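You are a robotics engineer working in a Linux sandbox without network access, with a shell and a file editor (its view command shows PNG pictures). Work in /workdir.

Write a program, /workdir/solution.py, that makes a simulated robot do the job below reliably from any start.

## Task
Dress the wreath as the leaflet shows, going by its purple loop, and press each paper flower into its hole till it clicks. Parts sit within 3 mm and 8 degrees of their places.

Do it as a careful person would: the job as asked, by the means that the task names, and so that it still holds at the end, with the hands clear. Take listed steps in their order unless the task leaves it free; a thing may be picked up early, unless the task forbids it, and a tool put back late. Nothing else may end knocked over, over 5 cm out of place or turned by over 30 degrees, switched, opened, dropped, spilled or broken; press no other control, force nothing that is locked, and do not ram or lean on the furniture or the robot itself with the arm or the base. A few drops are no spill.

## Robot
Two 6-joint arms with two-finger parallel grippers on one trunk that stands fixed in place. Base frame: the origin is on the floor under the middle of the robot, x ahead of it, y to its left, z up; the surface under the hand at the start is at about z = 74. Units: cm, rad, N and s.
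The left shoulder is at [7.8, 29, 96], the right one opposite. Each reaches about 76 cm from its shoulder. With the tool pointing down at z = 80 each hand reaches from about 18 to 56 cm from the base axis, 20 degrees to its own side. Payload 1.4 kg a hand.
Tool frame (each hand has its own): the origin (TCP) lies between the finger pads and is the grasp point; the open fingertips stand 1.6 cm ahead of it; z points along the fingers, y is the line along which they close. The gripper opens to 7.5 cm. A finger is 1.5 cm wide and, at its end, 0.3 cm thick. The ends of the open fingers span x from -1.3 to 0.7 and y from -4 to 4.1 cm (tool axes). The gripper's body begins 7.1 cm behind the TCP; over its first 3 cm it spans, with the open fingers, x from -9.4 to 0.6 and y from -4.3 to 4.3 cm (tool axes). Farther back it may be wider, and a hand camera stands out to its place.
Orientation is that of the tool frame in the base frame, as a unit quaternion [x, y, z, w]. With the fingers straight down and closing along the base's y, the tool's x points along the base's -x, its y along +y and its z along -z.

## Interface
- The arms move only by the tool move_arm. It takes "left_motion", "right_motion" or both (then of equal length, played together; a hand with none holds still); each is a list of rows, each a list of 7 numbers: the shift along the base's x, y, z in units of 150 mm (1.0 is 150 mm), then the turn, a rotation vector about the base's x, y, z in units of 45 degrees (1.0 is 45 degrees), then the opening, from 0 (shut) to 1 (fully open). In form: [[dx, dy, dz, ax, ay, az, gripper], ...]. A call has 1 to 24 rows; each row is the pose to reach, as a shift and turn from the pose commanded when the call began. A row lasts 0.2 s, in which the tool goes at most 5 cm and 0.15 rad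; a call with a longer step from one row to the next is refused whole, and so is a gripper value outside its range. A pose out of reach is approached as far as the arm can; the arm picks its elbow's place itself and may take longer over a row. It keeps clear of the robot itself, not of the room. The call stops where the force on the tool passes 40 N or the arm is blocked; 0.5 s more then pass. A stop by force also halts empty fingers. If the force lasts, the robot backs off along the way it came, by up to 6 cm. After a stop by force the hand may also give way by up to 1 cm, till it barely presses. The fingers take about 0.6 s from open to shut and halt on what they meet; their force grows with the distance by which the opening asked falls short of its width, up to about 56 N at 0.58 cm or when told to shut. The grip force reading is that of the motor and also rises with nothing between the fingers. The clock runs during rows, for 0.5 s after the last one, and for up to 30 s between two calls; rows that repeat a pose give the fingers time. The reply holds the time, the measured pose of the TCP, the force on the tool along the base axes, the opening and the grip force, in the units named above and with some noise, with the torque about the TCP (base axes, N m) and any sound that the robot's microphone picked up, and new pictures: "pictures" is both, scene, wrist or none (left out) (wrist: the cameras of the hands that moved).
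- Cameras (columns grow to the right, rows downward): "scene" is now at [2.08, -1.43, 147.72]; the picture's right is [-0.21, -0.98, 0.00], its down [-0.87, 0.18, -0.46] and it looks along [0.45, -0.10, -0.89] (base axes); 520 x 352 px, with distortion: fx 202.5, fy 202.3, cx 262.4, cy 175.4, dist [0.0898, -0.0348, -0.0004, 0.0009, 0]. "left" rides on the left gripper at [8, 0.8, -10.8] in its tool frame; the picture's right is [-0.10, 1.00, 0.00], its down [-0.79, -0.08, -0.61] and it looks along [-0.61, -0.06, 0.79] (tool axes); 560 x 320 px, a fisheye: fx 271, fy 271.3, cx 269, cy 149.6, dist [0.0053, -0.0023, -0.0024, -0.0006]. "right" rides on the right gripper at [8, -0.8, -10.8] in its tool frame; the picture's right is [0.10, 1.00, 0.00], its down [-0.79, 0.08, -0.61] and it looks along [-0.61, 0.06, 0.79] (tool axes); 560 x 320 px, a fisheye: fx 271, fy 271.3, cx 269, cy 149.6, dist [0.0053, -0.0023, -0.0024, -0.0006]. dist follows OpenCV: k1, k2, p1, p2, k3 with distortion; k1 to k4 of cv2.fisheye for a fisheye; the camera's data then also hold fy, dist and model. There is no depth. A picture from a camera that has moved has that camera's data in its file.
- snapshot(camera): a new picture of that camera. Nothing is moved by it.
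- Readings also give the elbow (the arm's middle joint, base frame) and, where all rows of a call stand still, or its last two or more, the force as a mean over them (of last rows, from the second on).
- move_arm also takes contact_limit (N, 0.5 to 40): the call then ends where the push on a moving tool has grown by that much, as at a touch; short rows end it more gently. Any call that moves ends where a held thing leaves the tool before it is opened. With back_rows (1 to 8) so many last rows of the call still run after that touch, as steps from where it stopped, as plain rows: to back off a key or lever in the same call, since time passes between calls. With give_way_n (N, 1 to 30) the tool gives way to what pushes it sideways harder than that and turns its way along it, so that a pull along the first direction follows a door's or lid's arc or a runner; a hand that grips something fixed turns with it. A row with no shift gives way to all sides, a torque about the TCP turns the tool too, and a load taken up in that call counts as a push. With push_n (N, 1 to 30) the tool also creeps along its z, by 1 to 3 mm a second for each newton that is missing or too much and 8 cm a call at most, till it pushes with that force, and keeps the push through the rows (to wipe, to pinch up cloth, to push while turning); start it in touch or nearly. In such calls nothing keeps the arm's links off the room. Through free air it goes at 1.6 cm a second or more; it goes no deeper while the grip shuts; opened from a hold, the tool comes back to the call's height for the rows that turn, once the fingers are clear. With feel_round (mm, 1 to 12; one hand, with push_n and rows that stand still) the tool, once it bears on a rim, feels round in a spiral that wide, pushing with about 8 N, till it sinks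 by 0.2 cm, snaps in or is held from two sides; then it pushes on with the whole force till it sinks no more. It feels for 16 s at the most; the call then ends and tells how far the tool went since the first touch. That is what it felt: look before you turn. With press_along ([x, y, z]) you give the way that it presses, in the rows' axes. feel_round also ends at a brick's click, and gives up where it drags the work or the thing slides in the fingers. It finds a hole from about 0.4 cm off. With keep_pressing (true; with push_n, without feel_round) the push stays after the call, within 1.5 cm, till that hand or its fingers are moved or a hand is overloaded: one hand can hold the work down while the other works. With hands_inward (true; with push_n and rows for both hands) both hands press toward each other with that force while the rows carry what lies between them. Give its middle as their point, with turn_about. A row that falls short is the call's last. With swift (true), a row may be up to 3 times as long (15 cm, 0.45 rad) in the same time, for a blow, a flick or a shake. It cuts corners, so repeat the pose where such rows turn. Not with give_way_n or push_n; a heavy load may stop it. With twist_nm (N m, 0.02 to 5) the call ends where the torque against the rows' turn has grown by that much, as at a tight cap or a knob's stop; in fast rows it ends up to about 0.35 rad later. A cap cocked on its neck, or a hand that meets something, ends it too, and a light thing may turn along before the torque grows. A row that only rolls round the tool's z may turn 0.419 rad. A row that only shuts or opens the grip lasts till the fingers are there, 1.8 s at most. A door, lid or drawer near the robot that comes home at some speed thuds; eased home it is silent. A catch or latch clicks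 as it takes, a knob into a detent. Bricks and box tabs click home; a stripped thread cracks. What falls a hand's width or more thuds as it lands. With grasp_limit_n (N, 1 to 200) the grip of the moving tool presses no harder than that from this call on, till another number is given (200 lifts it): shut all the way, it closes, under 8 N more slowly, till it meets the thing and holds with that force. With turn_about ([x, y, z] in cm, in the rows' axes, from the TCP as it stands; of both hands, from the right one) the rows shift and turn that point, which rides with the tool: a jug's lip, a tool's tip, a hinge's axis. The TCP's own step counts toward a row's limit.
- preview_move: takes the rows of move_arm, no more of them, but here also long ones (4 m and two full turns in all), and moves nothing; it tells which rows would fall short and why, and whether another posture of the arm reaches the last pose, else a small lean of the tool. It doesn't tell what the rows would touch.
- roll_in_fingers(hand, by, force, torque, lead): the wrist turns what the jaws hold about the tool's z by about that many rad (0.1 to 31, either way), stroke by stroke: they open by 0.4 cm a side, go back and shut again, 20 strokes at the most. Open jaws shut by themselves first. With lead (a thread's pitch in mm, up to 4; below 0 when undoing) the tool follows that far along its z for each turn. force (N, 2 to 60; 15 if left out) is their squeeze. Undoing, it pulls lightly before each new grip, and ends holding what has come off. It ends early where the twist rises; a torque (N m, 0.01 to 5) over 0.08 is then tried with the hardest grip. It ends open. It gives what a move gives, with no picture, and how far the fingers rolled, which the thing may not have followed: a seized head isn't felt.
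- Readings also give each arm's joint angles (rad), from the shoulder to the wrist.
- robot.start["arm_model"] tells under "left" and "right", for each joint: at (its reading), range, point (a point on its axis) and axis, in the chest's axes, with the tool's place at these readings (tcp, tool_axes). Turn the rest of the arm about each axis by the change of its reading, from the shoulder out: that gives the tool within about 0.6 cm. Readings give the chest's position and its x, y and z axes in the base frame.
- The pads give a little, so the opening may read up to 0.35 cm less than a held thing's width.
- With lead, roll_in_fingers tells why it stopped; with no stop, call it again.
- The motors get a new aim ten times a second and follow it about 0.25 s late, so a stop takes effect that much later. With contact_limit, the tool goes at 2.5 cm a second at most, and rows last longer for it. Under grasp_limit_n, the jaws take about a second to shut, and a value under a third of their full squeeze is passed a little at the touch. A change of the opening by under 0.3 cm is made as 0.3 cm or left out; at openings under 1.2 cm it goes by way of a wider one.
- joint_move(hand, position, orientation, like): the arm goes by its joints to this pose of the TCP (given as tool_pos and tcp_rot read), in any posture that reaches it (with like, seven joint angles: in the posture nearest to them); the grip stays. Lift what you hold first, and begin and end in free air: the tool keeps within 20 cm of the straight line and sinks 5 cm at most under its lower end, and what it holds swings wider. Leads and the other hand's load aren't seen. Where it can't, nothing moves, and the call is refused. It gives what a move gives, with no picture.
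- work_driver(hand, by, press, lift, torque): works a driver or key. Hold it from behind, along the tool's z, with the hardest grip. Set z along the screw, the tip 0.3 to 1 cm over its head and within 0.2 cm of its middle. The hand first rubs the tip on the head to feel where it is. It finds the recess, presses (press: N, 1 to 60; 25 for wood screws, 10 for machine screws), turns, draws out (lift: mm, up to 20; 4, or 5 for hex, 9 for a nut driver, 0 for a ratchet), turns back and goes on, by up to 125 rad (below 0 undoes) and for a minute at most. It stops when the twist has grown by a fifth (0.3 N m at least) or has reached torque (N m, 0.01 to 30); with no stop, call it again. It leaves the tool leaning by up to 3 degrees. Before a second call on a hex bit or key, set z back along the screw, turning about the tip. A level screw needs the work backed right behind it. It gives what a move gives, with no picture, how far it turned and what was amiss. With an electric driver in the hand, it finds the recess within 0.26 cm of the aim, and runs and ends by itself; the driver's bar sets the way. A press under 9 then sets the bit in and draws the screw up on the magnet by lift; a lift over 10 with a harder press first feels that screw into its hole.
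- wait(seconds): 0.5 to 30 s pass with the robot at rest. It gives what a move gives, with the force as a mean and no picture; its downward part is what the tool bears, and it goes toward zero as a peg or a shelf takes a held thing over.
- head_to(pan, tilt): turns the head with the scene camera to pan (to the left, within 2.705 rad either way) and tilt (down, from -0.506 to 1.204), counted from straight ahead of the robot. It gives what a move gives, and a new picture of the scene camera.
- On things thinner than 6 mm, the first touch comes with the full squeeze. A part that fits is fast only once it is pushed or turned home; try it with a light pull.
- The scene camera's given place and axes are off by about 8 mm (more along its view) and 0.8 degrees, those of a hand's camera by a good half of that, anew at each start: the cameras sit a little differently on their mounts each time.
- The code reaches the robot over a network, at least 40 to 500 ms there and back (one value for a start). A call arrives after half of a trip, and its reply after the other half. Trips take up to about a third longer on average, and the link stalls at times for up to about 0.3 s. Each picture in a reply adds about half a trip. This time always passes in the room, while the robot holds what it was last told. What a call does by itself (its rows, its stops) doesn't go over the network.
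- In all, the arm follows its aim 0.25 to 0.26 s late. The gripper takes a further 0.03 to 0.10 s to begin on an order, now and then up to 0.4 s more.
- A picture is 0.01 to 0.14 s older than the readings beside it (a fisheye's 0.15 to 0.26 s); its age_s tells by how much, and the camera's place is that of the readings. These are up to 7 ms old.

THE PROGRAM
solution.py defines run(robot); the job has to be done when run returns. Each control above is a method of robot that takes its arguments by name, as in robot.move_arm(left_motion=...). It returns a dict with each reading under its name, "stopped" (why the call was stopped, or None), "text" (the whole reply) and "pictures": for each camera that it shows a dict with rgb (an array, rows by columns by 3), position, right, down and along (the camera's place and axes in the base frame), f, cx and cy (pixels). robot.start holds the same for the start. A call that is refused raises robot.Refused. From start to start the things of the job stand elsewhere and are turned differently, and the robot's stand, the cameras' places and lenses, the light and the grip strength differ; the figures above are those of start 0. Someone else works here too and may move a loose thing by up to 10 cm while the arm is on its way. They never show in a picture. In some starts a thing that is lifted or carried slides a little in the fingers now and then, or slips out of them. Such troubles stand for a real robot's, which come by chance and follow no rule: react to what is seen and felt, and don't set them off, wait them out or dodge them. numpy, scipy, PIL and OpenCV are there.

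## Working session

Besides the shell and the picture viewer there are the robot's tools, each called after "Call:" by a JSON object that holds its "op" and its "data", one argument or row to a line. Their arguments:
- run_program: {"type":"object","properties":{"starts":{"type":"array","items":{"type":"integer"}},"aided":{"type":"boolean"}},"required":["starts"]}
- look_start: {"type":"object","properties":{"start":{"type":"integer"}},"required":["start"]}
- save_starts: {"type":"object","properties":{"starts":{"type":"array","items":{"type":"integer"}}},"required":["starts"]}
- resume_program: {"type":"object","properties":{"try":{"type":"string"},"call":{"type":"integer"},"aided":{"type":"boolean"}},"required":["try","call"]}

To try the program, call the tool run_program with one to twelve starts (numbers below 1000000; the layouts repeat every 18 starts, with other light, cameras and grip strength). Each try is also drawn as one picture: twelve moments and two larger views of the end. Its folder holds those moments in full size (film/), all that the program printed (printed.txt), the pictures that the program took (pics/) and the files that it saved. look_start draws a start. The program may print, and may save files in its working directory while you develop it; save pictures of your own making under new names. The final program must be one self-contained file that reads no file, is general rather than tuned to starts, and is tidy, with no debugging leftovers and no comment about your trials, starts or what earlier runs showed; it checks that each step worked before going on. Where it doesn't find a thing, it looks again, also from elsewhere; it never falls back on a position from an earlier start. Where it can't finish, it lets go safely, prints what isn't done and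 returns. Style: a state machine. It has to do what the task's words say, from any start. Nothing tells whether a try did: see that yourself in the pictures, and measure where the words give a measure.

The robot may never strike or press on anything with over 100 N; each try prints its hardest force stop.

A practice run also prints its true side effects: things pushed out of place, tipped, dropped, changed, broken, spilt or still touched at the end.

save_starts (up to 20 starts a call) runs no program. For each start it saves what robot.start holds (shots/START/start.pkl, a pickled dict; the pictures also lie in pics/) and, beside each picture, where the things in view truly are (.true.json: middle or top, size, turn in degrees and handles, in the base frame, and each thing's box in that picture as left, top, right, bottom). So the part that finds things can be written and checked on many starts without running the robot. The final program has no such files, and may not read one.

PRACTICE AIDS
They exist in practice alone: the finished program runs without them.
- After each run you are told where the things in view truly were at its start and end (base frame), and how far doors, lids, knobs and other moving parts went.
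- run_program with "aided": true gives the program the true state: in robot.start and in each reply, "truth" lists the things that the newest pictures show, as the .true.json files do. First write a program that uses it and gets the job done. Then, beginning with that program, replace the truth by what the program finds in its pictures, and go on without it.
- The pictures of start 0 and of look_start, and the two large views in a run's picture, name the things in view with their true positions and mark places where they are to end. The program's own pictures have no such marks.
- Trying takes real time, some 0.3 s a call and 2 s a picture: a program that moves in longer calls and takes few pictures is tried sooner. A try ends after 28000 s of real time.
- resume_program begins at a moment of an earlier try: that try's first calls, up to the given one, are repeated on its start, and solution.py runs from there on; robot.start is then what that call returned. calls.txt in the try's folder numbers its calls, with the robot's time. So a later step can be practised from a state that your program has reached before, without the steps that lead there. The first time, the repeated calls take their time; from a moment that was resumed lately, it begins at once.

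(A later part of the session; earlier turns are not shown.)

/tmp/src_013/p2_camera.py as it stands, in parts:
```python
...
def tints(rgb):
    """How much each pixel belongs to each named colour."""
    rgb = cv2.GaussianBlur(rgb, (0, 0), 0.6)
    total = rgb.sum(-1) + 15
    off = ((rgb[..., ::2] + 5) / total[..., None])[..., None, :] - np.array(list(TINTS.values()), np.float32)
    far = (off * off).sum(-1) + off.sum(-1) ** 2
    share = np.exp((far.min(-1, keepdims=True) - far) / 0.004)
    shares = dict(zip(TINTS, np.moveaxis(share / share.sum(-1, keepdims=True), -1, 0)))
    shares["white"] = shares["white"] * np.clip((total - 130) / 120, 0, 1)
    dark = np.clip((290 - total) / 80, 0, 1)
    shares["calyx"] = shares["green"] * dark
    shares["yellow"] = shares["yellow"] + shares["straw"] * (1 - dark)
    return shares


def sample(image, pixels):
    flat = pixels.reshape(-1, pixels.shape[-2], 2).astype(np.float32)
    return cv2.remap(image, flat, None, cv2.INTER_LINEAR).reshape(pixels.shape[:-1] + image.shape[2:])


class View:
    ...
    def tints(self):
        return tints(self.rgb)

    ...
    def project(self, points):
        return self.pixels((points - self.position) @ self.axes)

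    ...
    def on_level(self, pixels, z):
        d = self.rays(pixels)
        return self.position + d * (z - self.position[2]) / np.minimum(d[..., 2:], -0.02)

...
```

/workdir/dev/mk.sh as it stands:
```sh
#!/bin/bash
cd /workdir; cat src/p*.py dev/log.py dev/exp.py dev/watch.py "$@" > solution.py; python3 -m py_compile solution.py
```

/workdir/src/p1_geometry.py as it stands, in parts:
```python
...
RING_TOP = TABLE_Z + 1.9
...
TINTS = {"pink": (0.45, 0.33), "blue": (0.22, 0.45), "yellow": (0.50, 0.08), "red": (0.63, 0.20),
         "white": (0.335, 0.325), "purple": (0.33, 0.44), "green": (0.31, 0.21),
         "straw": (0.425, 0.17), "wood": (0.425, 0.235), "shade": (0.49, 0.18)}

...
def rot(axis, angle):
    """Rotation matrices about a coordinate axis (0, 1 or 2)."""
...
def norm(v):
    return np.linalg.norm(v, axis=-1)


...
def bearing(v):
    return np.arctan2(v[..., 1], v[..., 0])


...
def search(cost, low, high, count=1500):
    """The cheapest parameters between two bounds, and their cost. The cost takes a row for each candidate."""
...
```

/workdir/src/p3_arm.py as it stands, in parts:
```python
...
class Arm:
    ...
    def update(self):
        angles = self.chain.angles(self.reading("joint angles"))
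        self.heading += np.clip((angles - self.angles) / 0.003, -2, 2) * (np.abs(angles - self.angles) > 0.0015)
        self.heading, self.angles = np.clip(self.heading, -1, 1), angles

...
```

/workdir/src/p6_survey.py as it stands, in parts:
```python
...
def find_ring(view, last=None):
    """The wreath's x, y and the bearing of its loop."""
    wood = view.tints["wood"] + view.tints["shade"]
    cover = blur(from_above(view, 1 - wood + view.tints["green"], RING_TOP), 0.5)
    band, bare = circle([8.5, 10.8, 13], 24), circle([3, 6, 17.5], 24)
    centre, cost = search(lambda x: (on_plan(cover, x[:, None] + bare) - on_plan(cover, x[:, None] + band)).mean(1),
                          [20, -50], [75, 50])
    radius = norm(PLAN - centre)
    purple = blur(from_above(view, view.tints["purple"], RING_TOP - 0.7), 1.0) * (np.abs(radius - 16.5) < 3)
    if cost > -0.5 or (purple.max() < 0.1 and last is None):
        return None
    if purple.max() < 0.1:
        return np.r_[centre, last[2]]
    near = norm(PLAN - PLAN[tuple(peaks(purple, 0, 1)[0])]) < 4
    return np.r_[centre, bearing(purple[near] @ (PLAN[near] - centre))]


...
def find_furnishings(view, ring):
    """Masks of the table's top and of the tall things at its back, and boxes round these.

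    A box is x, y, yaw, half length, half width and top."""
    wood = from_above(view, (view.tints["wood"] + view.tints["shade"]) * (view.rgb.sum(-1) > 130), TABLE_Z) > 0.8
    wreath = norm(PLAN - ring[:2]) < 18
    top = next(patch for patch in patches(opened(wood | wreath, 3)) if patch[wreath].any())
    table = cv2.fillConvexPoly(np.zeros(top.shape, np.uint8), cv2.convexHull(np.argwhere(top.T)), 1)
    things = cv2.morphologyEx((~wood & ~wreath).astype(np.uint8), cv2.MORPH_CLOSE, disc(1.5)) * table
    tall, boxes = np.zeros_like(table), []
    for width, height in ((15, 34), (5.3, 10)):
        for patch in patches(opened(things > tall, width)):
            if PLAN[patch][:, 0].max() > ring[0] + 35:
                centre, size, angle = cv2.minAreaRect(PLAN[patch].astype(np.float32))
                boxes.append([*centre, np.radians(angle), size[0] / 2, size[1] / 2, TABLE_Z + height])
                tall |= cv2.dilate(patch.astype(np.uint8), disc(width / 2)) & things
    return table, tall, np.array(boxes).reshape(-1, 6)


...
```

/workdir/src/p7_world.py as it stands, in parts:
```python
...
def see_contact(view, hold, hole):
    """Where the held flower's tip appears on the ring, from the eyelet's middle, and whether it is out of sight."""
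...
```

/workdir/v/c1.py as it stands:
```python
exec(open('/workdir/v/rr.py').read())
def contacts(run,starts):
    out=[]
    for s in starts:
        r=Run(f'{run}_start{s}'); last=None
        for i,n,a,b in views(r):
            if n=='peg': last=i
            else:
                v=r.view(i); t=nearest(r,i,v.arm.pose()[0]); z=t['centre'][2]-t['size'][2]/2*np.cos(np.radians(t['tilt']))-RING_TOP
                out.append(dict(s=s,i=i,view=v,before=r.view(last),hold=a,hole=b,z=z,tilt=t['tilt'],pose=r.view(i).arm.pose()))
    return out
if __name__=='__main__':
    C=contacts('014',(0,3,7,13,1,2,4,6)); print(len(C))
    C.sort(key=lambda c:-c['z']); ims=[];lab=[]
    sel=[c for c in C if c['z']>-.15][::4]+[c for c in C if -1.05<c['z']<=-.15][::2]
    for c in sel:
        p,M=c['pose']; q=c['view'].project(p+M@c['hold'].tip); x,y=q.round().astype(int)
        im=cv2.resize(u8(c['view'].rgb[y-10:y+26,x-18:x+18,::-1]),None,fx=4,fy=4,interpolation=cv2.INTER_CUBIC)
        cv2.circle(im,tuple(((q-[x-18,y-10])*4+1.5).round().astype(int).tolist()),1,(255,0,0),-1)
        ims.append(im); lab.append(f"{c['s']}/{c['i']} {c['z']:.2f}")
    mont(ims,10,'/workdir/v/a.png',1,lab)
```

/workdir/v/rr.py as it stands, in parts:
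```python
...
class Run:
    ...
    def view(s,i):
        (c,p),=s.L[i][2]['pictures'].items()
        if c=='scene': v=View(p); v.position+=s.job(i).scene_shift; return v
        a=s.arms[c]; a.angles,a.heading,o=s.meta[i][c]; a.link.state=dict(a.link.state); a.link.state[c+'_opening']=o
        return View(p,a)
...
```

View /workdir/v/a.png

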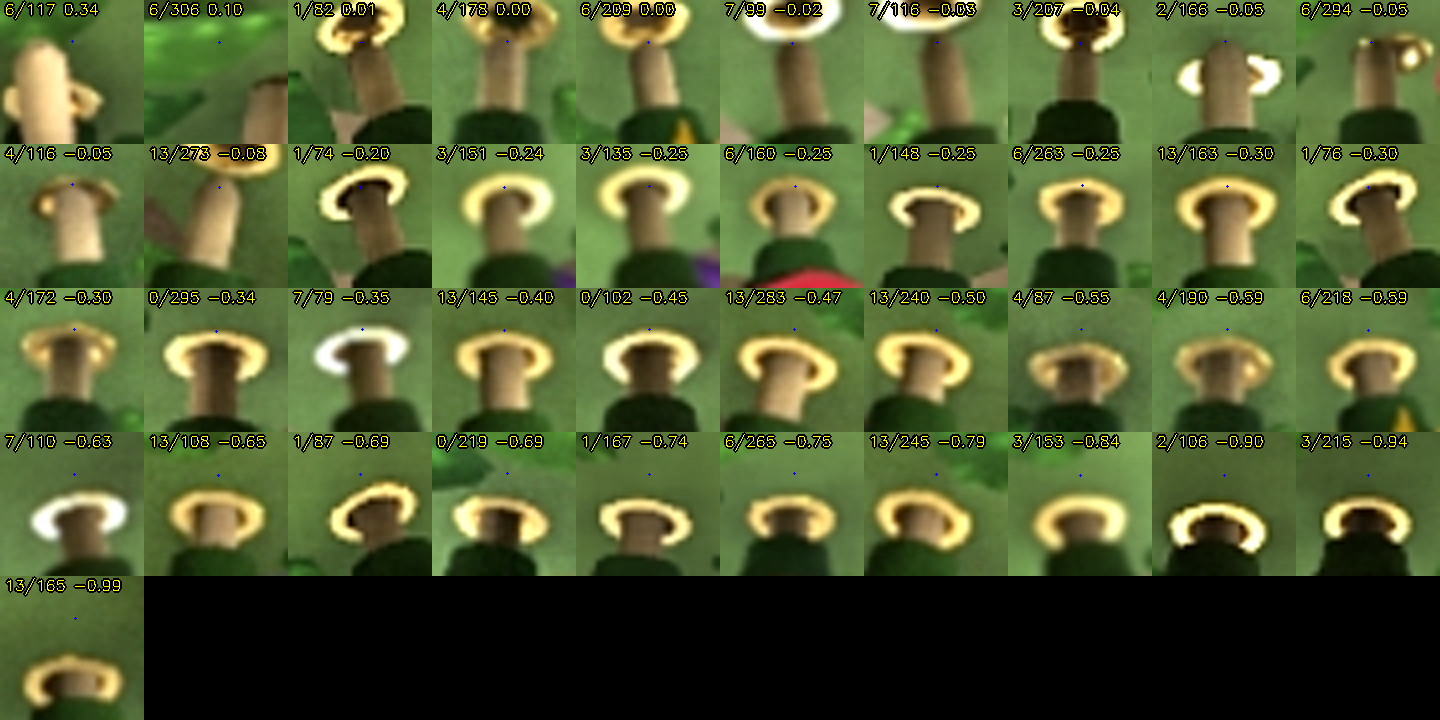

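```bash
cd /workdir; cat > v/c2.py <<'E'
exec(open('/workdir/v/c1.py').read().split("\nif __name")[0])
C=contacts('014',(0,3,7,13,1,2,4,6)); C.sort(key=lambda c:-c['z'])
class A:
    def __init__(s,p): s.p=p
    def pose(s): return s.p
rows=[]
for c in C:
    v=c['view']; v.arm=A(c['pose']); p,M=c['pose']; h=c['hold']; hole=c['hole']
    spot,ins=see_contact(v,h,hole); tip=p+M@h.tip; axis=M@h.axis; mid=v.on_level(v.project(tip),RING_TOP)-spot; F=rot(2,bearing(hole-v.position)); a,b,_=spot@F
    if a>-.3 or c['z']<-1.05: continue
    line=v.on_level(v.project(tip+np.linspace(-.6,1,81)[:,None]*axis),RING_TOP); rel=(line-mid)@F; rad=norm(rel)
    col=sample(v.rgb,v.project(line)); band=(rel[:,0]<0)&(np.abs(rad-.5)<.12)
    ang=np.radians([-80,-70,-60,60,70,80])+np.pi; side=np.array([sample(v.rgb,v.project(mid+q*np.c_[np.cos(ang),np.sin(ang),0*ang]@F.T)) for q in (.42,.48,.54,.6)])[...,:2].sum(-1).max(0)
    L=col[:,:2].sum(-1); fa=L[band].max()/np.sqrt(side[:3].mean()*side[3:].mean()) if band.any() else -1
    inner=(rel[:,0]<.1)&(rad<.3); fb=L[band].max()/L[inner].min() if band.any() and inner.any() else -1
    e=sample(v.rgb,v.project(tip+np.linspace(.05,.2,4)[:,None]*axis)); g=((e[:,1]-e[:,0])/(e[:,1]+e[:,0])).mean()
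    rows.append(f"{c['s']:2}/{c['i']:3} z{c['z']:5.2f} s{a:5.2f} {b:5.2f} A{fa:5.2f} B{fb:5.2f} g{g:5.2f}")
n=(len(rows)+1)//2
for i in range(n): print(rows[i],' | ',rows[i+n] if i+n<len(rows) else '')
E
python3 v/c2.py
```

```text
 6/117 z 0.34 s-1.42  0.21 A 1.02 B 1.27 g 0.14  |   0/130 z-0.31 s-0.51 -0.00 A 0.99 B 5.59 g-0.08
 6/ 84 z 0.25 s-0.63 -0.03 A 0.88 B 0.99 g-0.07  |   0/295 z-0.34 s-0.61  0.01 A 0.84 B 6.52 g-0.08
 6/105 z 0.21 s-1.12  0.19 A 1.01 B 3.14 g 0.14  |   3/213 z-0.34 s-0.37 -0.01 A 0.83 B11.08 g-0.27
 6/ 94 z 0.13 s-1.14  0.30 A 0.97 B-1.00 g 0.13  |   7/ 79 z-0.35 s-0.64  0.07 A 0.90 B 3.92 g 0.00
 6/306 z 0.10 s-2.80 -0.15 A-1.00 B-1.00 g 0.25  |   7/220 z-0.35 s-0.50  0.07 A 0.82 B 6.36 g-0.09
 2/ 93 z 0.01 s-0.51  0.11 A 0.19 B 0.99 g-0.11  |  13/145 z-0.40 s-0.69 -0.00 A 0.85 B 1.91 g-0.07
 1/193 z 0.00 s-0.45 -0.02 A 0.70 B 3.10 g-0.09  |   6/202 z-0.40 s-0.62 -0.04 A 0.99 B 2.74 g-0.07
 1/195 z 0.00 s-0.37 -0.03 A 0.93 B 3.99 g-0.08  |   0/102 z-0.45 s-0.65  0.01 A 0.94 B 5.74 g-0.04
13/137 z 0.00 s-0.77 -0.07 A 0.57 B 0.95 g-0.08  |   1/245 z-0.45 s-0.68  0.00 A 0.97 B 4.28 g-0.05
 6/195 z 0.00 s-0.56 -0.02 A 0.51 B 1.04 g-0.08  |  13/283 z-0.47 s-0.84 -0.03 A 0.90 B 2.04 g-0.02
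13/238 z 0.00 s-0.44  0.03 A 0.76 B 1.51 g-0.10  |  13/266 z-0.49 s-0.87  0.02 A 0.84 B 1.89 g 0.01
 0/170 z 0.00 s-0.74 -0.02 A 0.19 B 0.91 g-0.02  |  13/240 z-0.50 s-0.74  0.07 A 0.89 B 1.91 g-0.05
 0/281 z-0.04 s-0.36 -0.03 A 0.47 B 2.25 g-0.12  |   0/176 z-0.50 s-1.33  0.02 A 0.62 B 3.74 g 0.13
 3/124 z-0.04 s-0.59 -0.03 A 0.51 B 1.17 g-0.05  |   4/ 87 z-0.55 s-0.96  0.01 A 0.73 B 3.19 g 0.08
 7/213 z-0.05 s-0.64  0.02 A 0.19 B 0.90 g-0.07  |   1/221 z-0.57 s-0.72 -0.00 A 0.93 B 4.65 g-0.03
 1/138 z-0.05 s-0.48  0.07 A 0.71 B 2.43 g-0.09  |   4/190 z-0.59 s-0.82 -0.00 A 0.83 B 2.50 g 0.02
 2/166 z-0.05 s-0.92 -0.03 A 0.36 B 0.97 g-0.06  |   2/260 z-0.59 s-1.65 -0.01 A 0.74 B 7.65 g 0.26
13/100 z-0.05 s-0.52  0.03 A 0.63 B 0.99 g-0.10  |   6/218 z-0.59 s-0.85  0.02 A 0.88 B 2.00 g 0.02
 6/294 z-0.05 s-0.37 -0.23 A 0.70 B 1.48 g-0.07  |   0/317 z-0.62 s-1.28  0.02 A 0.93 B 6.54 g 0.12
 0/ 93 z-0.05 s-0.75  0.02 A 0.21 B 0.91 g-0.07  |   7/110 z-0.63 s-1.17  0.03 A 0.80 B 3.49 g 0.09
 7/ 69 z-0.05 s-0.64  0.07 A 0.28 B 1.00 g-0.09  |   3/197 z-0.64 s-0.87  0.00 A 0.87 B 8.59 g-0.00
 4/ 81 z-0.05 s-0.64 -0.02 A 0.34 B 1.00 g-0.06  |  13/108 z-0.65 s-0.96 -0.04 A 0.87 B 1.45 g 0.08
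 4/116 z-0.05 s-0.61 -0.18 A 0.99 B 0.98 g-0.08  |   3/180 z-0.65 s-0.94 -0.05 A 0.75 B 9.32 g 0.06
 6/254 z-0.05 s-0.89  0.05 A 0.30 B 0.95 g-0.03  |   1/ 87 z-0.69 s-1.00  0.01 A 0.93 B 5.86 g 0.08
 2/221 z-0.20 s-0.70  0.53 A 0.88 B-1.00 g-0.08  |   1/204 z-0.69 s-0.87 -0.02 A 0.95 B 5.41 g 0.03
 3/151 z-0.24 s-0.37 -0.04 A 0.90 B 2.55 g-0.08  |   0/219 z-0.69 s-1.25  0.04 A 0.69 B 6.02 g 0.13
 2/189 z-0.24 s-0.42  0.08 A 0.92 B 3.56 g-0.12  |   0/115 z-0.73 s-0.87  0.01 A 0.94 B 4.98 g 0.03
 1/140 z-0.25 s-0.63  0.08 A 0.95 B 3.20 g-0.04  |   1/167 z-0.74 s-1.25 -0.03 A 0.92 B 2.76 g 0.12
 6/160 z-0.25 s-0.49  0.02 A 0.85 B 1.28 g-0.09  |   6/162 z-0.75 s-0.99  0.03 A 0.89 B 2.00 g 0.11
 3/178 z-0.25 s-0.44 -0.09 A 0.81 B 9.37 g-0.17  |   6/265 z-0.75 s-1.15  0.00 A 0.89 B 4.17 g 0.13
 1/148 z-0.25 s-0.71 -0.02 A 0.92 B 3.11 g-0.05  |   3/ 81 z-0.78 s-1.48  0.02 A 0.83 B 2.48 g 0.11
 2/172 z-0.25 s-0.57  0.01 A 0.95 B 3.12 g-0.07  |  13/245 z-0.79 s-1.08  0.01 A 0.90 B 1.84 g 0.11
 6/263 z-0.25 s-0.50  0.02 A 0.98 B 4.67 g-0.11  |   3/153 z-0.84 s-1.06  0.03 A 0.93 B 2.60 g 0.12
 3/ 64 z-0.29 s-0.58 -0.06 A 0.82 B 2.60 g-0.05  |   2/191 z-0.84 s-1.24  0.03 A 0.97 B 3.13 g 0.12
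13/163 z-0.30 s-0.46  0.03 A 0.91 B 2.40 g-0.11  |   2/106 z-0.90 s-1.27  0.02 A 0.91 B 8.56 g 0.11
 1/ 64 z-0.30 s-0.61 -0.04 A 0.82 B 5.58 g-0.07  |   7/ 93 z-0.93 s-1.19  0.01 A 0.83 B 3.92 g 0.10
 1/ 76 z-0.30 s-0.34 -0.03 A 0.95 B 6.21 g-0.15  |   3/215 z-0.94 s-1.14 -0.01 A 0.73 B12.67 g 0.12
 2/104 z-0.30 s-0.32  0.02 A 0.90 B 8.24 g-0.18  |   7/222 z-0.95 s-1.26  0.06 A 0.84 B 8.42 g 0.14
 4/172 z-0.30 s-0.52  0.04 A 0.87 B 2.85 g-0.10  |  13/165 z-0.99 s-1.49  0.06 A 0.76 B 1.53 g 0.12
```

```bash
cd /workdir; cat > v/n.sh <<'E'
#!/bin/bash
# v/n.sh run from to [grep]
awk -F: -v a=$2 -v b=$3 '($1+0>=a && $1+0<=b && $1 ~ /^[0-9]+$/) || $1 !~ /^[0-9]+$/' /workdir/runs/$1/notes.txt | grep -E "${4:-.}" | sed -E 's/ +/ /g; s/\[ /[/g; s/ \]/]/g; s/ cpu [0-9]+//; s/head.lean.side/hls/; s/the commanded pose is now the measured one//; s/hand out of reach, approached as far as the arm can//' | cut -c1-${W:-190}
E
chmod +x v/n.sh; v/n.sh 014_start6 60 135 "TAKE|grasp|hold|THREAD|contact|pressed|!!|  peg|BAD|land|LAY|eyel" | W=150 cut -c1-200; echo; v/n.sh 014_start6 280 320 "hold|THREAD|contact|pressed|!!|  peg|BAD|land|LAY"; echo; v/n.sh 014_start7 116 135
```

```text
61: grasp left cost 0.63 hls [-110, -31, -1] [6.93 0.1 0.71] slant 32 skew 1 gap 0.76 1
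61: grasp right cost 10.28 hls [68, 51, -2] [6.99 -0.1 0.76] slant -12 skew -4 gap 0.49 34
65: grasp left cost 0.44 hls [-93, -31, 8] [7. -0.09 0.66] slant 32 skew 0 gap 1.58 15
65: grasp right cost 9.45 hls [88, 45, -23] [7.3 -0.07 0.66] slant -18 skew -6 gap 1.29 0
65: TAKE clock 147.8 left red [42.6 29.1 77.8] t63 az-97 tries 0.75 hole 9
67: grasp left cost 0.37 hls [-95, -31, 4] [7.5 -0. 0.61] slant 32 skew 0 gap 1.91 15
72: hold waist [0.18 0. 0.62] slant 32 skew 0 tip [2.1 0.02 3.67] -> waist [0.06 -0.03 0.53] slant 33 skew -6 tip [2.01 0.35 3.53] o 3.58 tilt 65 [42.6 30.4 84.1] truth rose [42.6, 30.7, 84.
74: hold waist [0.06 -0.03 0.53] slant 33 skew -6 tip [2.01 0.35 3.53] -> waist [0.07 0.02 0.53] slant 31 skew -4 tip [1.93 0.28 3.59] o 3.58 tilt 3 [61.4 4.4 83.9] truth rose [61.4, 4.8, 84
74: THREAD clock 174.0 left red [42.5 29.3 77.8] t63 az-98 tries 0.75 hole 14
76: eyelets [-0.08 -0.21 0.] ring [49.77 1.94 0.02] moved [-0.67 0.17 -0.] true [50.7 1.87 0.03]
76: peg [1. -0.7 0. -0.5] 0.72 waist [0.08 -0. 0.53] slant 32 skew -6 tip [1.99 0.34 3.57] tilt 2] t1
84: contact IN spot [-0.63 -0.03] believed [-0.11 0.04 -0.21] true z 0.25] t1
87: pressed 21.0 lever [-9.2 0.6 -0.4] o 3.48 true z -0.65 t48
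89: pressed 26.0 lever [-9.3 0.5 -0.4] o 3.48 true z -0.65 t48
90: !! move_arm stopped in row 8 (left hand): the arm was blocked (hand on something outside);  []
92: pressed 31.0 lever [-9.7 0.4 -0.4] o 3.48 true z -0.65 t48
94: contact IN spot [-1.14 0.3] believed [1.57 0.12 -2.11] true z -0.65 t48
98: pressed 21.0 lever [-9.7 0.4 -0.4] o 3.52 true z -1.15 t65
100: pressed 26.0 lever [-9.7 0.4 -0.4] o 3.52 true z -1.15 t65
101: !! move_arm stopped in row 8 (left hand): the arm was blocked (hand on something outside);  []
103: pressed 31.0 lever [-9.9 0.4 -0.4] o 3.52 true z -1.15 t65
105: contact IN spot [-1.12 0.19] believed [1.55 0.11 -2.09] true z -1.15 t65
109: pressed 21.0 lever [-9.7 0.4 -0.4] o 3.52 true z -1.15 t65
110: !! move_arm stopped in row 9 (left hand): the arm was blocked (hand on something outside);  []
112: pressed 26.0 lever [-10. 0.4 -0.4] o 3.52 true z -1.15 t65
113: !! move_arm stopped in row 9 (left hand): the arm was blocked (hand on something outside);  []
115: pressed 31.0 lever [-9.9 0.4 -0.3] o 3.54 true z -1.05 t66
117: contact IN spot [-1.42 0.21] believed [1.33 0.15 -2.04] true z -1.05 t66
128: grasp left cost 6.7 hls [12, -4, 0] [7.5 -0.06 0.79] slant -67 skew 0 gap 0.69 1
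128: grasp right cost 59.08 hls [93, 56, -23] [4.3 0.07 1.21] slant 45 skew 39 gap -0.35 34
128: TAKE clock 261.7 left red [42.3 41.5 75.5] t63 az-168 tries 0.25 hole 14
130: grasp left cost 6.72 hls [11, -6, 0] [7.23 -0.01 0.78] slant -69 skew 0 gap 0.65 14
135: hold waist [-0.13 -0. 0.66] slant -69 skew 0 tip [-3.48 -0. 1.95] -> waist [-0.49 0. 0.33] slant -76 skew 12 tip [-3.91 -0.72 1.2] o 3.54 tilt 70 [43.6 41.4 82.2] truth rose [43.4, 42.0
135: LAY_DOWN clock 281.1 left red [42.2 41.3 75.5] t63 az-168 tries 0.25 hole 9

284: hold waist [-0.45 0. 0.66] slant 31 skew -1 tip [1.42 0.04 3.73] -> waist [-0.49 -0.01 0.64] slant 34 skew 6 tip [1.52 -0.4 3.61] o 3.55 tilt 65 [28.4 -24.6 81.9] truth rose [28.6, -25.
286: hold waist [-0.49 -0.01 0.64] slant 34 skew 6 tip [1.52 -0.4 3.61] -> waist [-0.48 0. 0.56] slant 35 skew 8 tip [1.55 -0.47 3.49] o 3.55 tilt 2 [55.6 -7.9 83.5] truth rose [55.8, -7.8, 
286: THREAD clock 596.3 right white [29.2 -24.1 75.9] t63 az16 tries 0.25 hole 2
288: peg [-0.2 0.5 0. -0.5] 0.74 waist [-0.46 0.01 0.58] slant 33 skew 8 tip [1.48 -0.48 3.57] tilt 2] t2
294: contact out spot [-0.37 -0.23] believed [-0.14 0.06 -0.32] true z -0.05] t2
296: contact IN spot [-0.05 -0.36] believed [0.31 -0.03 -0.31] true z -0.05] t4
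299: pressed 21.0 lever [-10.1 -4.4 0.3] o 3.52 true z -0.15 t21
301: pressed 26.0 lever [-10.4 -4.3 0.3] o 3.48 true z -0.45 t40
302: !! move_arm stopped in row 9 (right hand): the arm was blocked (hand on something outside);  []
304: pressed 31.0 lever [-10.7 -4.2 0.2] o 3.48 true z -0.45 t40
306: contact IN spot [-2.8 -0.15] believed [1.6 -0.82 -1.9] true z -0.45 t40
310: pressed 21.0 lever [-10. -4.3 0.3] o 0.0 true z -1.15 t64
312: pressed 26.0 lever [-9.9 -4.3 0.3] o 0.0 true z -1.15 t64
314: pressed 31.0 lever [-9.9 -4.3 0.3] o 0.0 true z -1.15 t64

 [90. 21.5 0.79 7.42 7.42 108.]
 [91.36 -62.36 0.9 4. 7.69 84.]
 [89.88 37.12 1.57 4.38 5.62 84.]]
116: contact out spot [1.02 0.04] believed [0.4 -0.03 0.15] true z -0.05] t8
118: LAY_DOWN clock 244.7 right red [29.5 3.1 75.8] t63 az4 tries 0.25 hole 3
118: lay 1.09 [50.28 -40.42 76.45] tilt 62 az -103
121: !! move_arm stopped in row 1 (right hand): the force on the tool passed its limit at 40 N (the readings are from after the stop);  []
123: SURVEY clock 260.6 right red [50.3 -40.4 76.] t63 az-103 tries 1.75 hole 3
125: seated 0 missing 0 ring [46.26 -18. 0.08] boards []
125: INSPECT clock 264.0 right yellow [40. -32.8 76.8] ? tries 0 hole 3
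129: fit t 177 [40.65 -33.94 75.11] slip [-0.07 0.04 -0.02] like 0.9
129: locate True 2 yellow [40.5 -34. 75.2] t180 az167 tries 0.25 centre [40.5 -34. 76.1] truth chrys [40.8, -34.0, 76.2] t180
129: PLAN clock 276.9 right yellow [40.5 -34. 75.2] t180 az167 tries 0.25 hole 3
129: grasp left cost 28.58 hls [-81, 59, 23] [4.97 -0.37 1.13] slant -121 skew -23 gap -1.51 34
129: grasp right cost 11.21 hls [71, 48, 0] [7.47 0.03 0.91] slant -132 skew 0 gap 0.28 13
129: TAKE clock 276.9 right yellow [40.5 -34. 75.2] t180 az167 tries 0.25 hole 3
131: fit t 176 [40.66 -34. 75.14] slip [0.04 -0.01 0.01] like 0.91
131: locate True 3 yellow [40.7 -34.1 75.2] t180 az-148 tries 0.25 centre [40.7 -34.1 76.2] truth chrys [40.8, -34.0, 76.2] t180
131: grasp right cost 11.15 hls [73, 48, 0] [7.06 -0. 0.88] slant -132 skew 0 gap 0.29 13
135: CARRY clock 296.3 right yellow [40.7 -34.1 75.2] t180 az-148 tries 0.25 hole 3
```

```bash
cd /workdir; cat > v/sum.py <<'E'
# compact story of a run: python3 v/sum.py 014_start1 [from to]
import sys,re
for name in sys.argv[1].split(','):
    a,b=(int(sys.argv[2]),int(sys.argv[3])) if len(sys.argv)>3 else (0,99999); out=''
    for l in open(f'/workdir/runs/{name}/notes.txt'):
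        m=re.match(r'(\d+): +(.*)',l)
        if not m:
            if 'Error' in l or 'File' in l: out+='\n'+l.strip()
            continue
        i,t=int(m[1]),re.sub(' +',' ',m[2]); w=t.split()
        if not a<=i<=b: continue
        k=w[0]
        if k=='INSPECT': out+=f'\n{i} I {w[3][0]} {w[4]}'
        elif k=='SWEEP': out+=f'\n{i} SWEEP'
        elif k=='locate':
            if w[1]=='False': out+=' NOFIT'
            elif w[2]=='2': out+=' '+re.search(r' t\d+',t)[0].strip()+'/'+w[-1]+'@'+','.join(str(round(float(x))) for x in re.search(r'\[([^]]*)\]',t)[1].split()[:2])
        elif k=='TAKE': out+=f' T{g}'
        elif k=='grasp': g=w[1][0]+w[3] if 'g' not in dir() or last!='grasp' or float(w[3])<float(g[1:]) else g
        elif k=='CARRY': out+=' C'
        elif k=='hold': out+='('+','.join(re.findall(r'(?:slant|skew) (-?\d+)',t)[-2:])+')'
        elif k=='THREAD': out+=f' TH{w[-3]}'
        elif k=='contact': out+=' '+('+' if w[1]=='IN' else '-')+re.search(r'true z (\S+)',t)[1]
        elif k=='pressed': out+=f' P{w[1][:2]}:'+re.search(r'true z (\S+)',t)[1]+w[-1]
        elif k=='LAY_DOWN': out+=' LAY'
        elif k=='FIND_WREATH': out+=' FINDW'
        elif k=='!!': out+=' !'+('snap' if 'snap' in t else 'body' if "robot's body" in t else 'blocked' if 'blocked' in t else 'FORCE' if 'passed its limit' in t else 'LEFT' if 'left the tool' in t else t[3:90])
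        elif k=='seated' and t.split('boards')[1].count('.')!=6: out+=f' boards{t.split("boards")[1].count(".")//3}'
        elif k in('ghost','BAD','REFUSED'): out+=' '+t[:50]
        elif k=='END': out+='\n'+t
        elif k=='pattern' and w[1]!='True': out+=' WRONG PATTERN'
        last=k
    print('==',name,out)
E
python3 v/sum.py 014_start0,014_start1,014_start2,014_start3,014_start4,014_start6,014_start7,014_start13 | cut -c1-330
```

```text
== 014_start0  boards0
44 I r white t63/t63@19,-42 Tr10.19 boards0
56 I r white t63/t63@19,-42 Tr10.36 !body boards0
69 I r red t63/t63@24,-55 Tr0.66 C(34,5)(36,3) TH3 --0.05 --0.45 --0.05 --0.75 --0.05 --0.35 --0.05 LAY boards0
147 I r yellow t0/t0@20,9 Tr2.92 C(43,6)(43,6) TH0 --0.0 +-0.5 P21:-1.1t1 P26:-1.1t1 P31:-1.1t2 +-1.1 !snap P21:-1.4t1 boards0
194 I r blue t0/t0@52,-47 Tr0.34 C(33,-3)(35,-5) TH4 +-0.7 !snap P21:-1.4t3 boards0
227 I l red t101/t102@21,22 Tr10.72 boards0
239 I l red t101/t102@21,22
244 I r red t101/t102@21,23 Tr10.06 C(-115,-9) LAY boards0
262 I r red t63/t64@32,-39 Tr0.78 C(31,4)(33,1) TH3 --0.05 --0.05 --0.35 --0.05 +-0.65 !snap P21:-1.45t2 boards0
END seated 3 clock 673.5
== 014_start1  boards0
44 I r yellow t0/t0@21,-23 Tl1.17 C(34,14)(36,13) TH8 --0.3 --0.2 --0.3 --0.0 +-0.7 P21:-1.3t6 P26:-1.3t5 P31:-1.3t5 +-1.3 P21:-1.3t2 P26:-1.3t2 P31:-1.3t2 +-1.3 P21:-1.4t3 !snap P26:-1.4t3 boards0
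117 I l white t63/t63@38,18 Tl1.77 C(41,-9)(41,-11) TH6 --0.05 --0.25 --0.25 --0.05 +-0.75 !snap P21:-1.45t2 boards0
175 I r pink t0/t0@59,-26 Tr0.35 C(31,0)(31,1) TH10 -0.0 -0.0 --0.7 -0.0 --0.6 -0.0 --0.5 -0.0 LAY boards0
258 I r pink t56/t56@50,-16 Tr8.23 C(80,-6) LAY boards0
275 I r pink NOFIT boards0
279 I r pink NOFIT boards0
283 SWEEP boards0
END seated 2 clock 613.4
== 014_start2  boards0
44 I r red t180/t180@37,-41 Tr11.34 boards0
57 I r red t180/t180@37,-41 Tr11.32 boards0
70 I r pink t0/t0@24,-32 Tr0.64 C(34,-2)(35,-4) TH1 -0.0 --0.3 +-0.9 !snap P21:-1.4t1 boards0
114 I l red t63/t63@24,22 Tl6.88 boards0
126 I l red t63/t63@24,22 Tr7.09 C(-68,-10) LAY boards0
144 I l white t0/t0@38,22 Tl0.22 C(39,-2)(45,-1) TH12 --0.05 --0.25 --0.15 --0.15 --0.25 +-0.85 !snap P21:-1.45t0 boards0
199 I l blue t0/t0@62,19 Tl0.98 C(39,-3)(38,-2) TH13 +-0.2 !snap P21:-1.4t1 boards0
229 I r yellow NOFIT boards0
233 I r yellow t0/t0@72,-38 Tr14.65 C(47,-16)(46,-15) TH5 +-0.6 !snap P21:-1.4t3 boards0
END seated 4 clock 602.6
== 014_start3  boards0
43 I l pink t0/t0@25,29 Tl0.42 C(34,-12)(37,-10) TH10 --0.3 --0.1 +-0.8 P21:-1.3t1 !body P26:-1.3t0 !body !snap P31:-1.4t0 boards0
95 I l red t63/t63@26,41 Tl0.85 boards0
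107 I l red t63/t63@26,41 Tl2.68 C(32,5)(29,2) TH14 --0.05 --0.15 --0.25 --0.25 +-0.85 !snap P21:-1.45t2 boards0
161 I r white t63/t63@27,-35 Tr0.45 C(32,-1)(32,0) TH2 --0.25 --0.65 --0.05 --0.65 --0.05 --0.35 +-0.95 !snap P21:-1.45t0 boards0
223 I l yellow t180/t180@45,48 Tl11.49 boards0
236 I l yellow t180/t180@45,49 Tl11.49 C(-127,0) LAY boards0
254 I l yellow t180/t180@51,24 Tl11.58 boards0
266 I l yellow t180/t180@51,24 Tl11.49 C(-126,1) LAY boards0
END seated 3 clock 609.9
== 014_start4  boards0
44 I r red t63/t63@30,-42 Tr6.52 C(-79,-7) LAY boards0 ghost yellow [ 71.5 -34.5 76.8] ? tries 0
61 I r red t63/t64@41,-36 Tr0.27 C(32,3)(35,-1) TH3 --0.05 +-0.55 !snap P21:-1.45t0 boards0 ghost yellow [ 71.5 -34.5 76.8] ? tries 0
95 I l white t63/t63@36,33 Tl0.87 C(39,3)(39,2) TH2 +-0.05 !snap P21:-1.45t1 boards0 ghost yellow [ 71.5 -34.5 76.8] ? tries 0
124 I r blue t56/t56@63,-40 Tr6.49 boards0 ghost yellow [ 71.5 -34.5 76.8] ? tries 0
136 I r blue t56/t56@63,-40 Tr7.03 C(93,19) LAY boards0 ghost yellow [ 71.5 -34.5 76.8] ? tries 0
153 I r pink t0/t0@30,-29 Tr0.33 C(28,3)(32,-3) TH7 --0.3 -0.0 +-0.6 !snap P21:-1.4t2 boards0 ghost yellow [ 71.5 -34.5 76.8] ? tries 0
198 I l yellow t0/t0@30,20 Tl0.54 !move_arm ['heard: thud'] boards0 ghost yellow [ 71.5 -34.5 76.8] ? tries 0 ghost yellow [30.2 20.4 77.2] ? tries 1.25
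213 I l yellow NOFIT boards0 ghost yellow [ 71.5 -34.5 76.8] ? tries 0
217 SWEEP boards0 ghost yellow [ 71.5 -34.5 76.8] ? tries 0
249 SWEEP boards0 ghost yellow [ 71.5 -34.5 76.8] ? tries 0
END seated 3 clock 656.4
== 014_start6  boards0
44 I l red t63/t63@28,30 Tl6.97 C(-72,3) LAY boards0
61 I l red t63/t61@43,29 Tl0.44 C(33,-6)(31,-4) TH14 +0.25 P21:-0.65t48 P26:-0.65t48 !blocked P31:-0.65t48 +-0.65 P21:-1.15t65 P26:-1.15t65 !blocked P31:-1.15t65 +-1.15 P21:-1.15t65 !blocked P26:-1.15t65 !blocked P31:-1.05t66 +-1.05 boards0
124 I l red t63/t63@42,42 Tl6.7 C(-76,12) LAY boards0
141 I l red t63/t64@42,41 Tl1.11 C(28,2)(26,-1) TH9 --0.25 +-0.75 !snap P21:-1.45t3 boards0
170 I l yellow t0/t0@30,15 Tl0.56 C(33,4)(33,3) TH11 --0.0 --0.4 --0.0 +-0.6 !snap P21:-1.4t2 boards0
226 I r red t63/t63@30,-12 Tr0.64 C(32,1)(33,-1) TH3 --0.05 --0.25 +-0.75 !snap P21:-1.45t1 boards0
273 I r white t63/t63@29,-24 Tr1.03 C(34,6)(35,8) TH2 --0.05 +-0.05 P21:-0.15t21 P26:-0.45t40 !blocked P31:-0.45t40 +-0.45 P21:-1.15t64 P26:-1.15t64 P31:-1.15t64 boards0
END seated 3 clock 650.5
== 014_start7  boards0
44 I r red t63/t63@30,3 Tl0.59 C(38,11)(49,14) TH3 --0.05 --0.35 --0.85 --0.95 --0.05 --0.65 --0.05 LAY !FORCE boards0
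125 I r yellow t180/t180@40,-34 Tr11.21 C(-128,-2) LAY boards0
142 I r yellow t114/t113@40,-38 Tr6.82 boards0
154 I r white t63/t64@30,-48 Tr0.6 boards0
166 I r white t63/t64@30,-48 Tr1.63 boards0
178 I r red t63/t64@54,-36 Tr10.09 C(80,23) LAY boards0
195 I r red t63/t64@49,-43 Tr0.37 C(34,3)(35,2) TH3 --0.05 --0.35 +-0.95 !snap P21:-1.45t2 boards0
230 I r red t101/t101@57,-38 Tr7.23 C(102,0) LAY boards0
END seated 1 clock 603.5
== 014_start13  boards0
45 SWEEP boards0
52 I l yellow t114/t114@25,19 Tl8.44 boards0
64 I l yellow t114/t113@25,20 Tl8.2 C(-78,11) LAY boards0
81 I l red t63/t63@21,46 Tl0.72 C(31,-3)(32,-6) TH14 --0.05 +-0.65 !snap P21:-1.45t2 boards0
116 I l yellow t0/t0@38,35 Tl0.63 C(33,-2)(36,-1) TH11 --0.0 --0.4 --0.0 --0.3 +-1.0 P21:-1.3t3 P26:-1.3t3 P31:-1.3t3 +-1.3 P21:-1.3t0 P26:-1.3t0 P31:-1.3t0 +-1.3 P21:-1.3t0 P26:-1.3t0 P31:-1.3t0 +-1.3 boards0
200 I l pink NOFIT boards0
204 I l pink t56/t56@51,45 Tl5.37 boards0
217 I l pink t56/t56@48,46 Tl0.7 C(29,-10)(31,-14) TH10 -0.0 --0.5 --0.8 --0.1 --0.5 --0.1 --0.5 LAY boards0
292 I r white t101/t100@31,-13 Tr6.53 boards0
END seated 1 clock 622.8
```

```bash
cd /workdir; cat > /tmp/e.py <<'E'
def sub(f,a,b,cnt=1):
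    s=open(f).read(); assert s.count(a)>=1,(f,a); open(f,'w').write(s.replace(a,b) if cnt==0 else s.replace(a,b,cnt))
def cut(f,a,b,new):
    s=open(f).read(); i=s.index(a); j=len(s) if b is None else s.index(b,i); open(f,'w').write(s[:i]+new+s[j:])
E
python3 - <<'E'
exec(open('/tmp/e.py').read())
sub('src/p1_geometry.py','''"green": (0.31, 0.21),
         "straw": (0.425, 0.17), "wood"''','''"green": (0.31, 0.21),
         "wood"''')
cut('src/p2_camera.py','    off = ((rgb','def sample','''    chroma = (rgb[..., ::2] + 5) / total[..., None]
    off = chroma[..., None, :] - np.array(list(TINTS.values()), np.float32)
    far = (off * off).sum(-1) + off.sum(-1) ** 2
    share = np.exp((far.min(-1, keepdims=True) - far) / 0.004)
    shares = dict(zip(TINTS, np.moveaxis(share / share.sum(-1, keepdims=True), -1, 0)))
    dark = np.clip((290 - total) / 80, 0, 1)
    straw = np.clip((0.21 - chroma[..., 1]) / 0.025, 0, 1) * np.clip((0.46 - chroma[..., 0]) / 0.02, 0, 1) * (1 - dark)
    wood = shares["wood"] + shares.pop("shade")
    shares.update(white=shares["white"] * np.clip((total - 130) / 120, 0, 1), calyx=shares["green"] * dark,
                  yellow=shares["yellow"] + straw * wood, wood=(1 - straw) * wood)
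    return shares


''')
import glob
for f in glob.glob('src/p*.py'):
    s=open(f).read(); s=s.replace('(view.tints["wood"] + view.tints["shade"])','view.tints["wood"]').replace('view.tints["wood"] + view.tints["shade"]','view.tints["wood"]'); open(f,'w').write(s)
E
grep -n shade src/*.py; ls v; sed -n 1,40p v/s3.py
```

```text
src/p1_geometry.py:46:         "wood": (0.425, 0.235), "shade": (0.49, 0.18)}
src/p2_camera.py:27:    wood = shares["wood"] + shares.pop("shade")
a.png
an1.py
an10.py
an11.py
an12.py
an13.py
an14.py
an15.py
an16.py
an17.py
an18.py
an19.py
an2.py
an20.py
an3.py
an4.py
an5.py
an6.py
an7.py
an8.py
an9.py
b.png
c1.py
c2.py
d1.py
f1.py
load.py
m0.png
m1.png
m2.png
mont.py
n.sh
p1.py
p2.py
pics.py
rr.py
s0_left.png
s0_right.png
s0_scene.png
s1.py
s1_left.png
s1_right.png
s1_scene.png
s2.py
s3.py
s4.py
s5.py
s6.py
sum.py
survey.pkl
tr.py
truth.txt
exec(open('/workdir/v/s1.py').read().split("if __name__")[0])
import time
exec(open('/workdir/dev/exp.py').read())
S=[3,13]+list(range(18))+[1000,54321]; ims=[]; OUT={}
PAT="yellow pink white red blue yellow white pink yellow red pink yellow white blue red".split()
for n,s in enumerate(S):
    v=parked(f'010_start{s}') if n<2 else scene(s); T=truth(s); t0=time.time()
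    ring=find_ring(v); W=true_ring([t for t in T if 'leafy' in t['name']][0])
    if ring is None: ims.append(ims[-1]*0); continue
    pat=read_leaflet(v,ring); table,tall,boxes=find_furnishings(v,ring); boards=find_boards(v,table)
    al=cv2.erode(table,disc(1))>tall
    B=find_blooms(v,al)
    if 0: print(s,'ring',(ring-W)[:2],np.degrees(wrap(ring-W)[2]).round(),pat==PAT or pat,len(boxes),len(boards),'%.1fs'%(time.time()-t0))
    OUT[s]=dict(ring=ring,boards=boards,boxes=boxes,table=table,true=W)
    im=from_above(v,v.rgb,BOARD_TOP).clip(0,255).astype(np.uint8)[...,::-1].copy(); im[table==0]//=2
    P=lambda xy:((xy-PLAN[0,0])[...,::-1]/STEP).round().astype(np.int32)
    C=np.array([[1,1],[1,-1],[-1,-1],[-1,1]])
    for b in boards: cv2.polylines(im,[P(placed(b,C*BOARD_HALF))],True,(255,0,0),1)
    for b in boxes: cv2.polylines(im,[P(placed(b[:3],C*b[3:5]))],True,(0,0,255),2)
    for q,c,p in B: cv2.circle(im,tuple(P(p[:2]).tolist()),int(q*20),(0,0,0),2)
    ims.append(im[::-1,::-1][:,60:660].copy())
    if 0: print([(c,round(float(q),2)) for q,c,p in B])
pickle.dump(OUT,open('v/survey.pkl','wb'))
mont(ims,4,'/workdir/v/a.png',.62,S)
```

```bash
cd /workdir; for a in "014_start0 48 68" "014_start0 231 238" "014_start2 48 56" "014_start2 118 125" "014_start3 99 106" "014_start3 227 235" "014_start4 128 135" "014_start4 202 213" "014_start7 146 177" "014_start13 56 63" "014_start13 208 216" "014_start13 296 305"; do echo "== $a"; W=170 v/n.sh $a "locate True 3|locate False|grasp|!!" | grep -v "^ \[" | awk -F: '{c[NR]=$0; n[NR]=$1} END{for(i=1;i<=NR;i++) if (n[i]!=n[1] || c[i] !~ /grasp/) print c[i]}' | grep -v "cost [2-9][0-9]\."; done
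```

```text
== 014_start0 48 68
50: locate True 3 white [18.8 -42.3 75.9] t63 az84 tries 0.25 centre [18.7 -43.4 75.3] truth rose [19.3, -43.3, 75.2] t63
50: grasp right cost 10.09 hls [-59, -20, -10] [7.5 0.26 0.86] slant -73 skew 27 gap 0.44 1
60: grasp right cost 10.36 hls [-91, -11, -14] [4.44 -0.2 0.87] slant -73 skew 0 gap 0.21 13
62: locate True 3 white [18.8 -42.3 76.] t63 az80 tries 1.5 centre [18.6 -43.4 75.4] truth rose [19.3, -43.3, 75.2] t63
62: grasp right cost 11.58 hls [-90, -6, -15] [4.36 -0.27 0.95] slant -68 skew 1 gap 0.1 13
64: !! move_arm ["right : row 6 (row 6: the arm would meet the robot's body; short by 0.3 cm and 0.0 rad)"]
== 014_start0 231 238
233: locate True 3 red [21.1 21.6 75.6] t101 az168 tries 0.25 centre [22.3 21.4 75.9] truth rose [22.4, 22.1, 76.2] t102
233: grasp left cost 11.57 hls [-14, -26, 5] [6.09 -0.08 1.] slant -126 skew -3 gap 0.5 31
== 014_start2 48 56
51: locate True 3 red [37. -41. 75.2] t180 az-88 tries 0.25 centre [37. -41. 76.4] truth rose [37.2, -41.2, 76.3] t180
51: grasp right cost 11.23 hls [73, -41, 0] [7.32 -0. 0.99] slant 139 skew 0 gap 0.44 1
== 014_start2 118 125
120: locate True 3 red [24.3 22.2 75.7] t63 az149 tries 0.25 centre [25.2 21.6 75.1] truth rose [25.2, 21.8, 75.2] t63
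120: grasp left cost 7.01 hls [-23, -16, -4] [7.39 -0.07 0.77] slant -78 skew 5 gap 0.56 1
== 014_start3 99 106
101: locate True 3 red [25.9 41.1 75.7] t63 az59 tries 0.25 centre [25.3 40.2 75.1] truth rose [25.6, 40.1, 75.2] t63
101: grasp left cost 0.8 hls [66, -31, 1] [5.73 -0.02 0.71] slant 32 skew -5 gap 0.69 14
== 014_start3 227 235
230: locate True 3 yellow [44.8 48.6 75.1] t180 az-73 tries 0.25 centre [44.8 48.6 76.] truth chrys [45.1, 48.6, 76.2] t180
230: grasp left cost 11.55 hls [-55, -37, 0] [6.63 -0.02 0.97] slant 143 skew 0 gap 0.36 14
== 014_start4 128 135
130: locate True 3 blue [62.8 -39.5 76.] t56 az-49 tries 0.25 centre [62.3 -38.9 75.4] truth hydra [62.7, -39.0, 75.6] t56
130: grasp right cost 6.54 hls [-48, 29, 2] [7.42 0.01 0.67] slant 85 skew 0 gap 0.79 13
== 014_start4 202 213
205: locate True 3 yellow [30.2 20.4 77.2] t0 az180 tries 0.25 centre [30.2 20.4 76.2] truth chrys [30.2, 20.6, 76.2] t0
205: grasp left cost 0.53 hls [-103, 32, 0] [7.5 0. 0.6] slant 32 skew 0 gap 1.91 2
208: !! move_arm ['heard: thud']
== 014_start7 146 177
148: locate True 3 yellow [39.9 -37.5 75.8] t114 az-81 tries 0.75 centre [39.8 -36.7 76.2] truth chrys [39.9, -36.6, 76.0] t113
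148: grasp right cost 6.83 hls [-82, -40, 0] [7.39 0.01 0.72] slant 74 skew 0 gap 0.86 14
158: grasp right cost 0.6 hls [-95, -31, 3] [6.76 0.11 0.67] slant 32 skew 3 gap 0.8 14
160: locate True 3 white [30.5 -47.5 76.] t63 az-94 tries 0.25 centre [30.6 -46.4 75.4] truth rose [30.7, -46.2, 75.2] t64
160: grasp right cost 0.53 hls [-96, -31, 2] [7.46 0.01 0.68] slant 32 skew 2 gap 0.85 14
170: grasp right cost 1.63 hls [-115, -23, -4] [7.24 0.1 0.68] slant 38 skew 12 gap 0.58 1
172: locate True 3 white [30.5 -47.5 75.9] t63 az-96 tries 1.5 centre [30.6 -46.4 75.3] truth rose [30.7, -46.2, 75.2] t64
172: grasp right cost 1.77 hls [-112, -24, 0] [7.05 0.03 0.68] slant 38 skew 14 gap 0.86 1
== 014_start13 56 63
58: locate True 3 yellow [25.2 19.6 75.9] t114 az59 tries 0.25 centre [24.7 18.8 76.3] truth chrys [24.8, 18.9, 76.1] t114
58: grasp left cost 8.06 hls [61, -35, 1] [4.92 -0.27 0.68] slant 79 skew -3 gap 0.23 13
== 014_start13 208 216
210: locate True 3 pink [51.4 44.9 75.9] t56 az-9 tries 0.25 centre [50.6 45. 75.3] truth peony [50.6, 45.1, 75.5] t56
210: grasp left cost 5.53 hls [-34, -10, 5] [7.12 0.04 0.75] slant 45 skew 23 gap 0.64 14
== 014_start13 296 305
298: locate True 3 white [30.9 -13. 76.2] t83 az134 tries 0.25 centre [31.7 -13.9 76.1] truth rose [32.0, -14.7, 76.2] t100
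298: grasp right cost 6.42 hls [134, -6, -1] [6.94 0.04 0.64] slant 76 skew 0 gap 1.2 1
```

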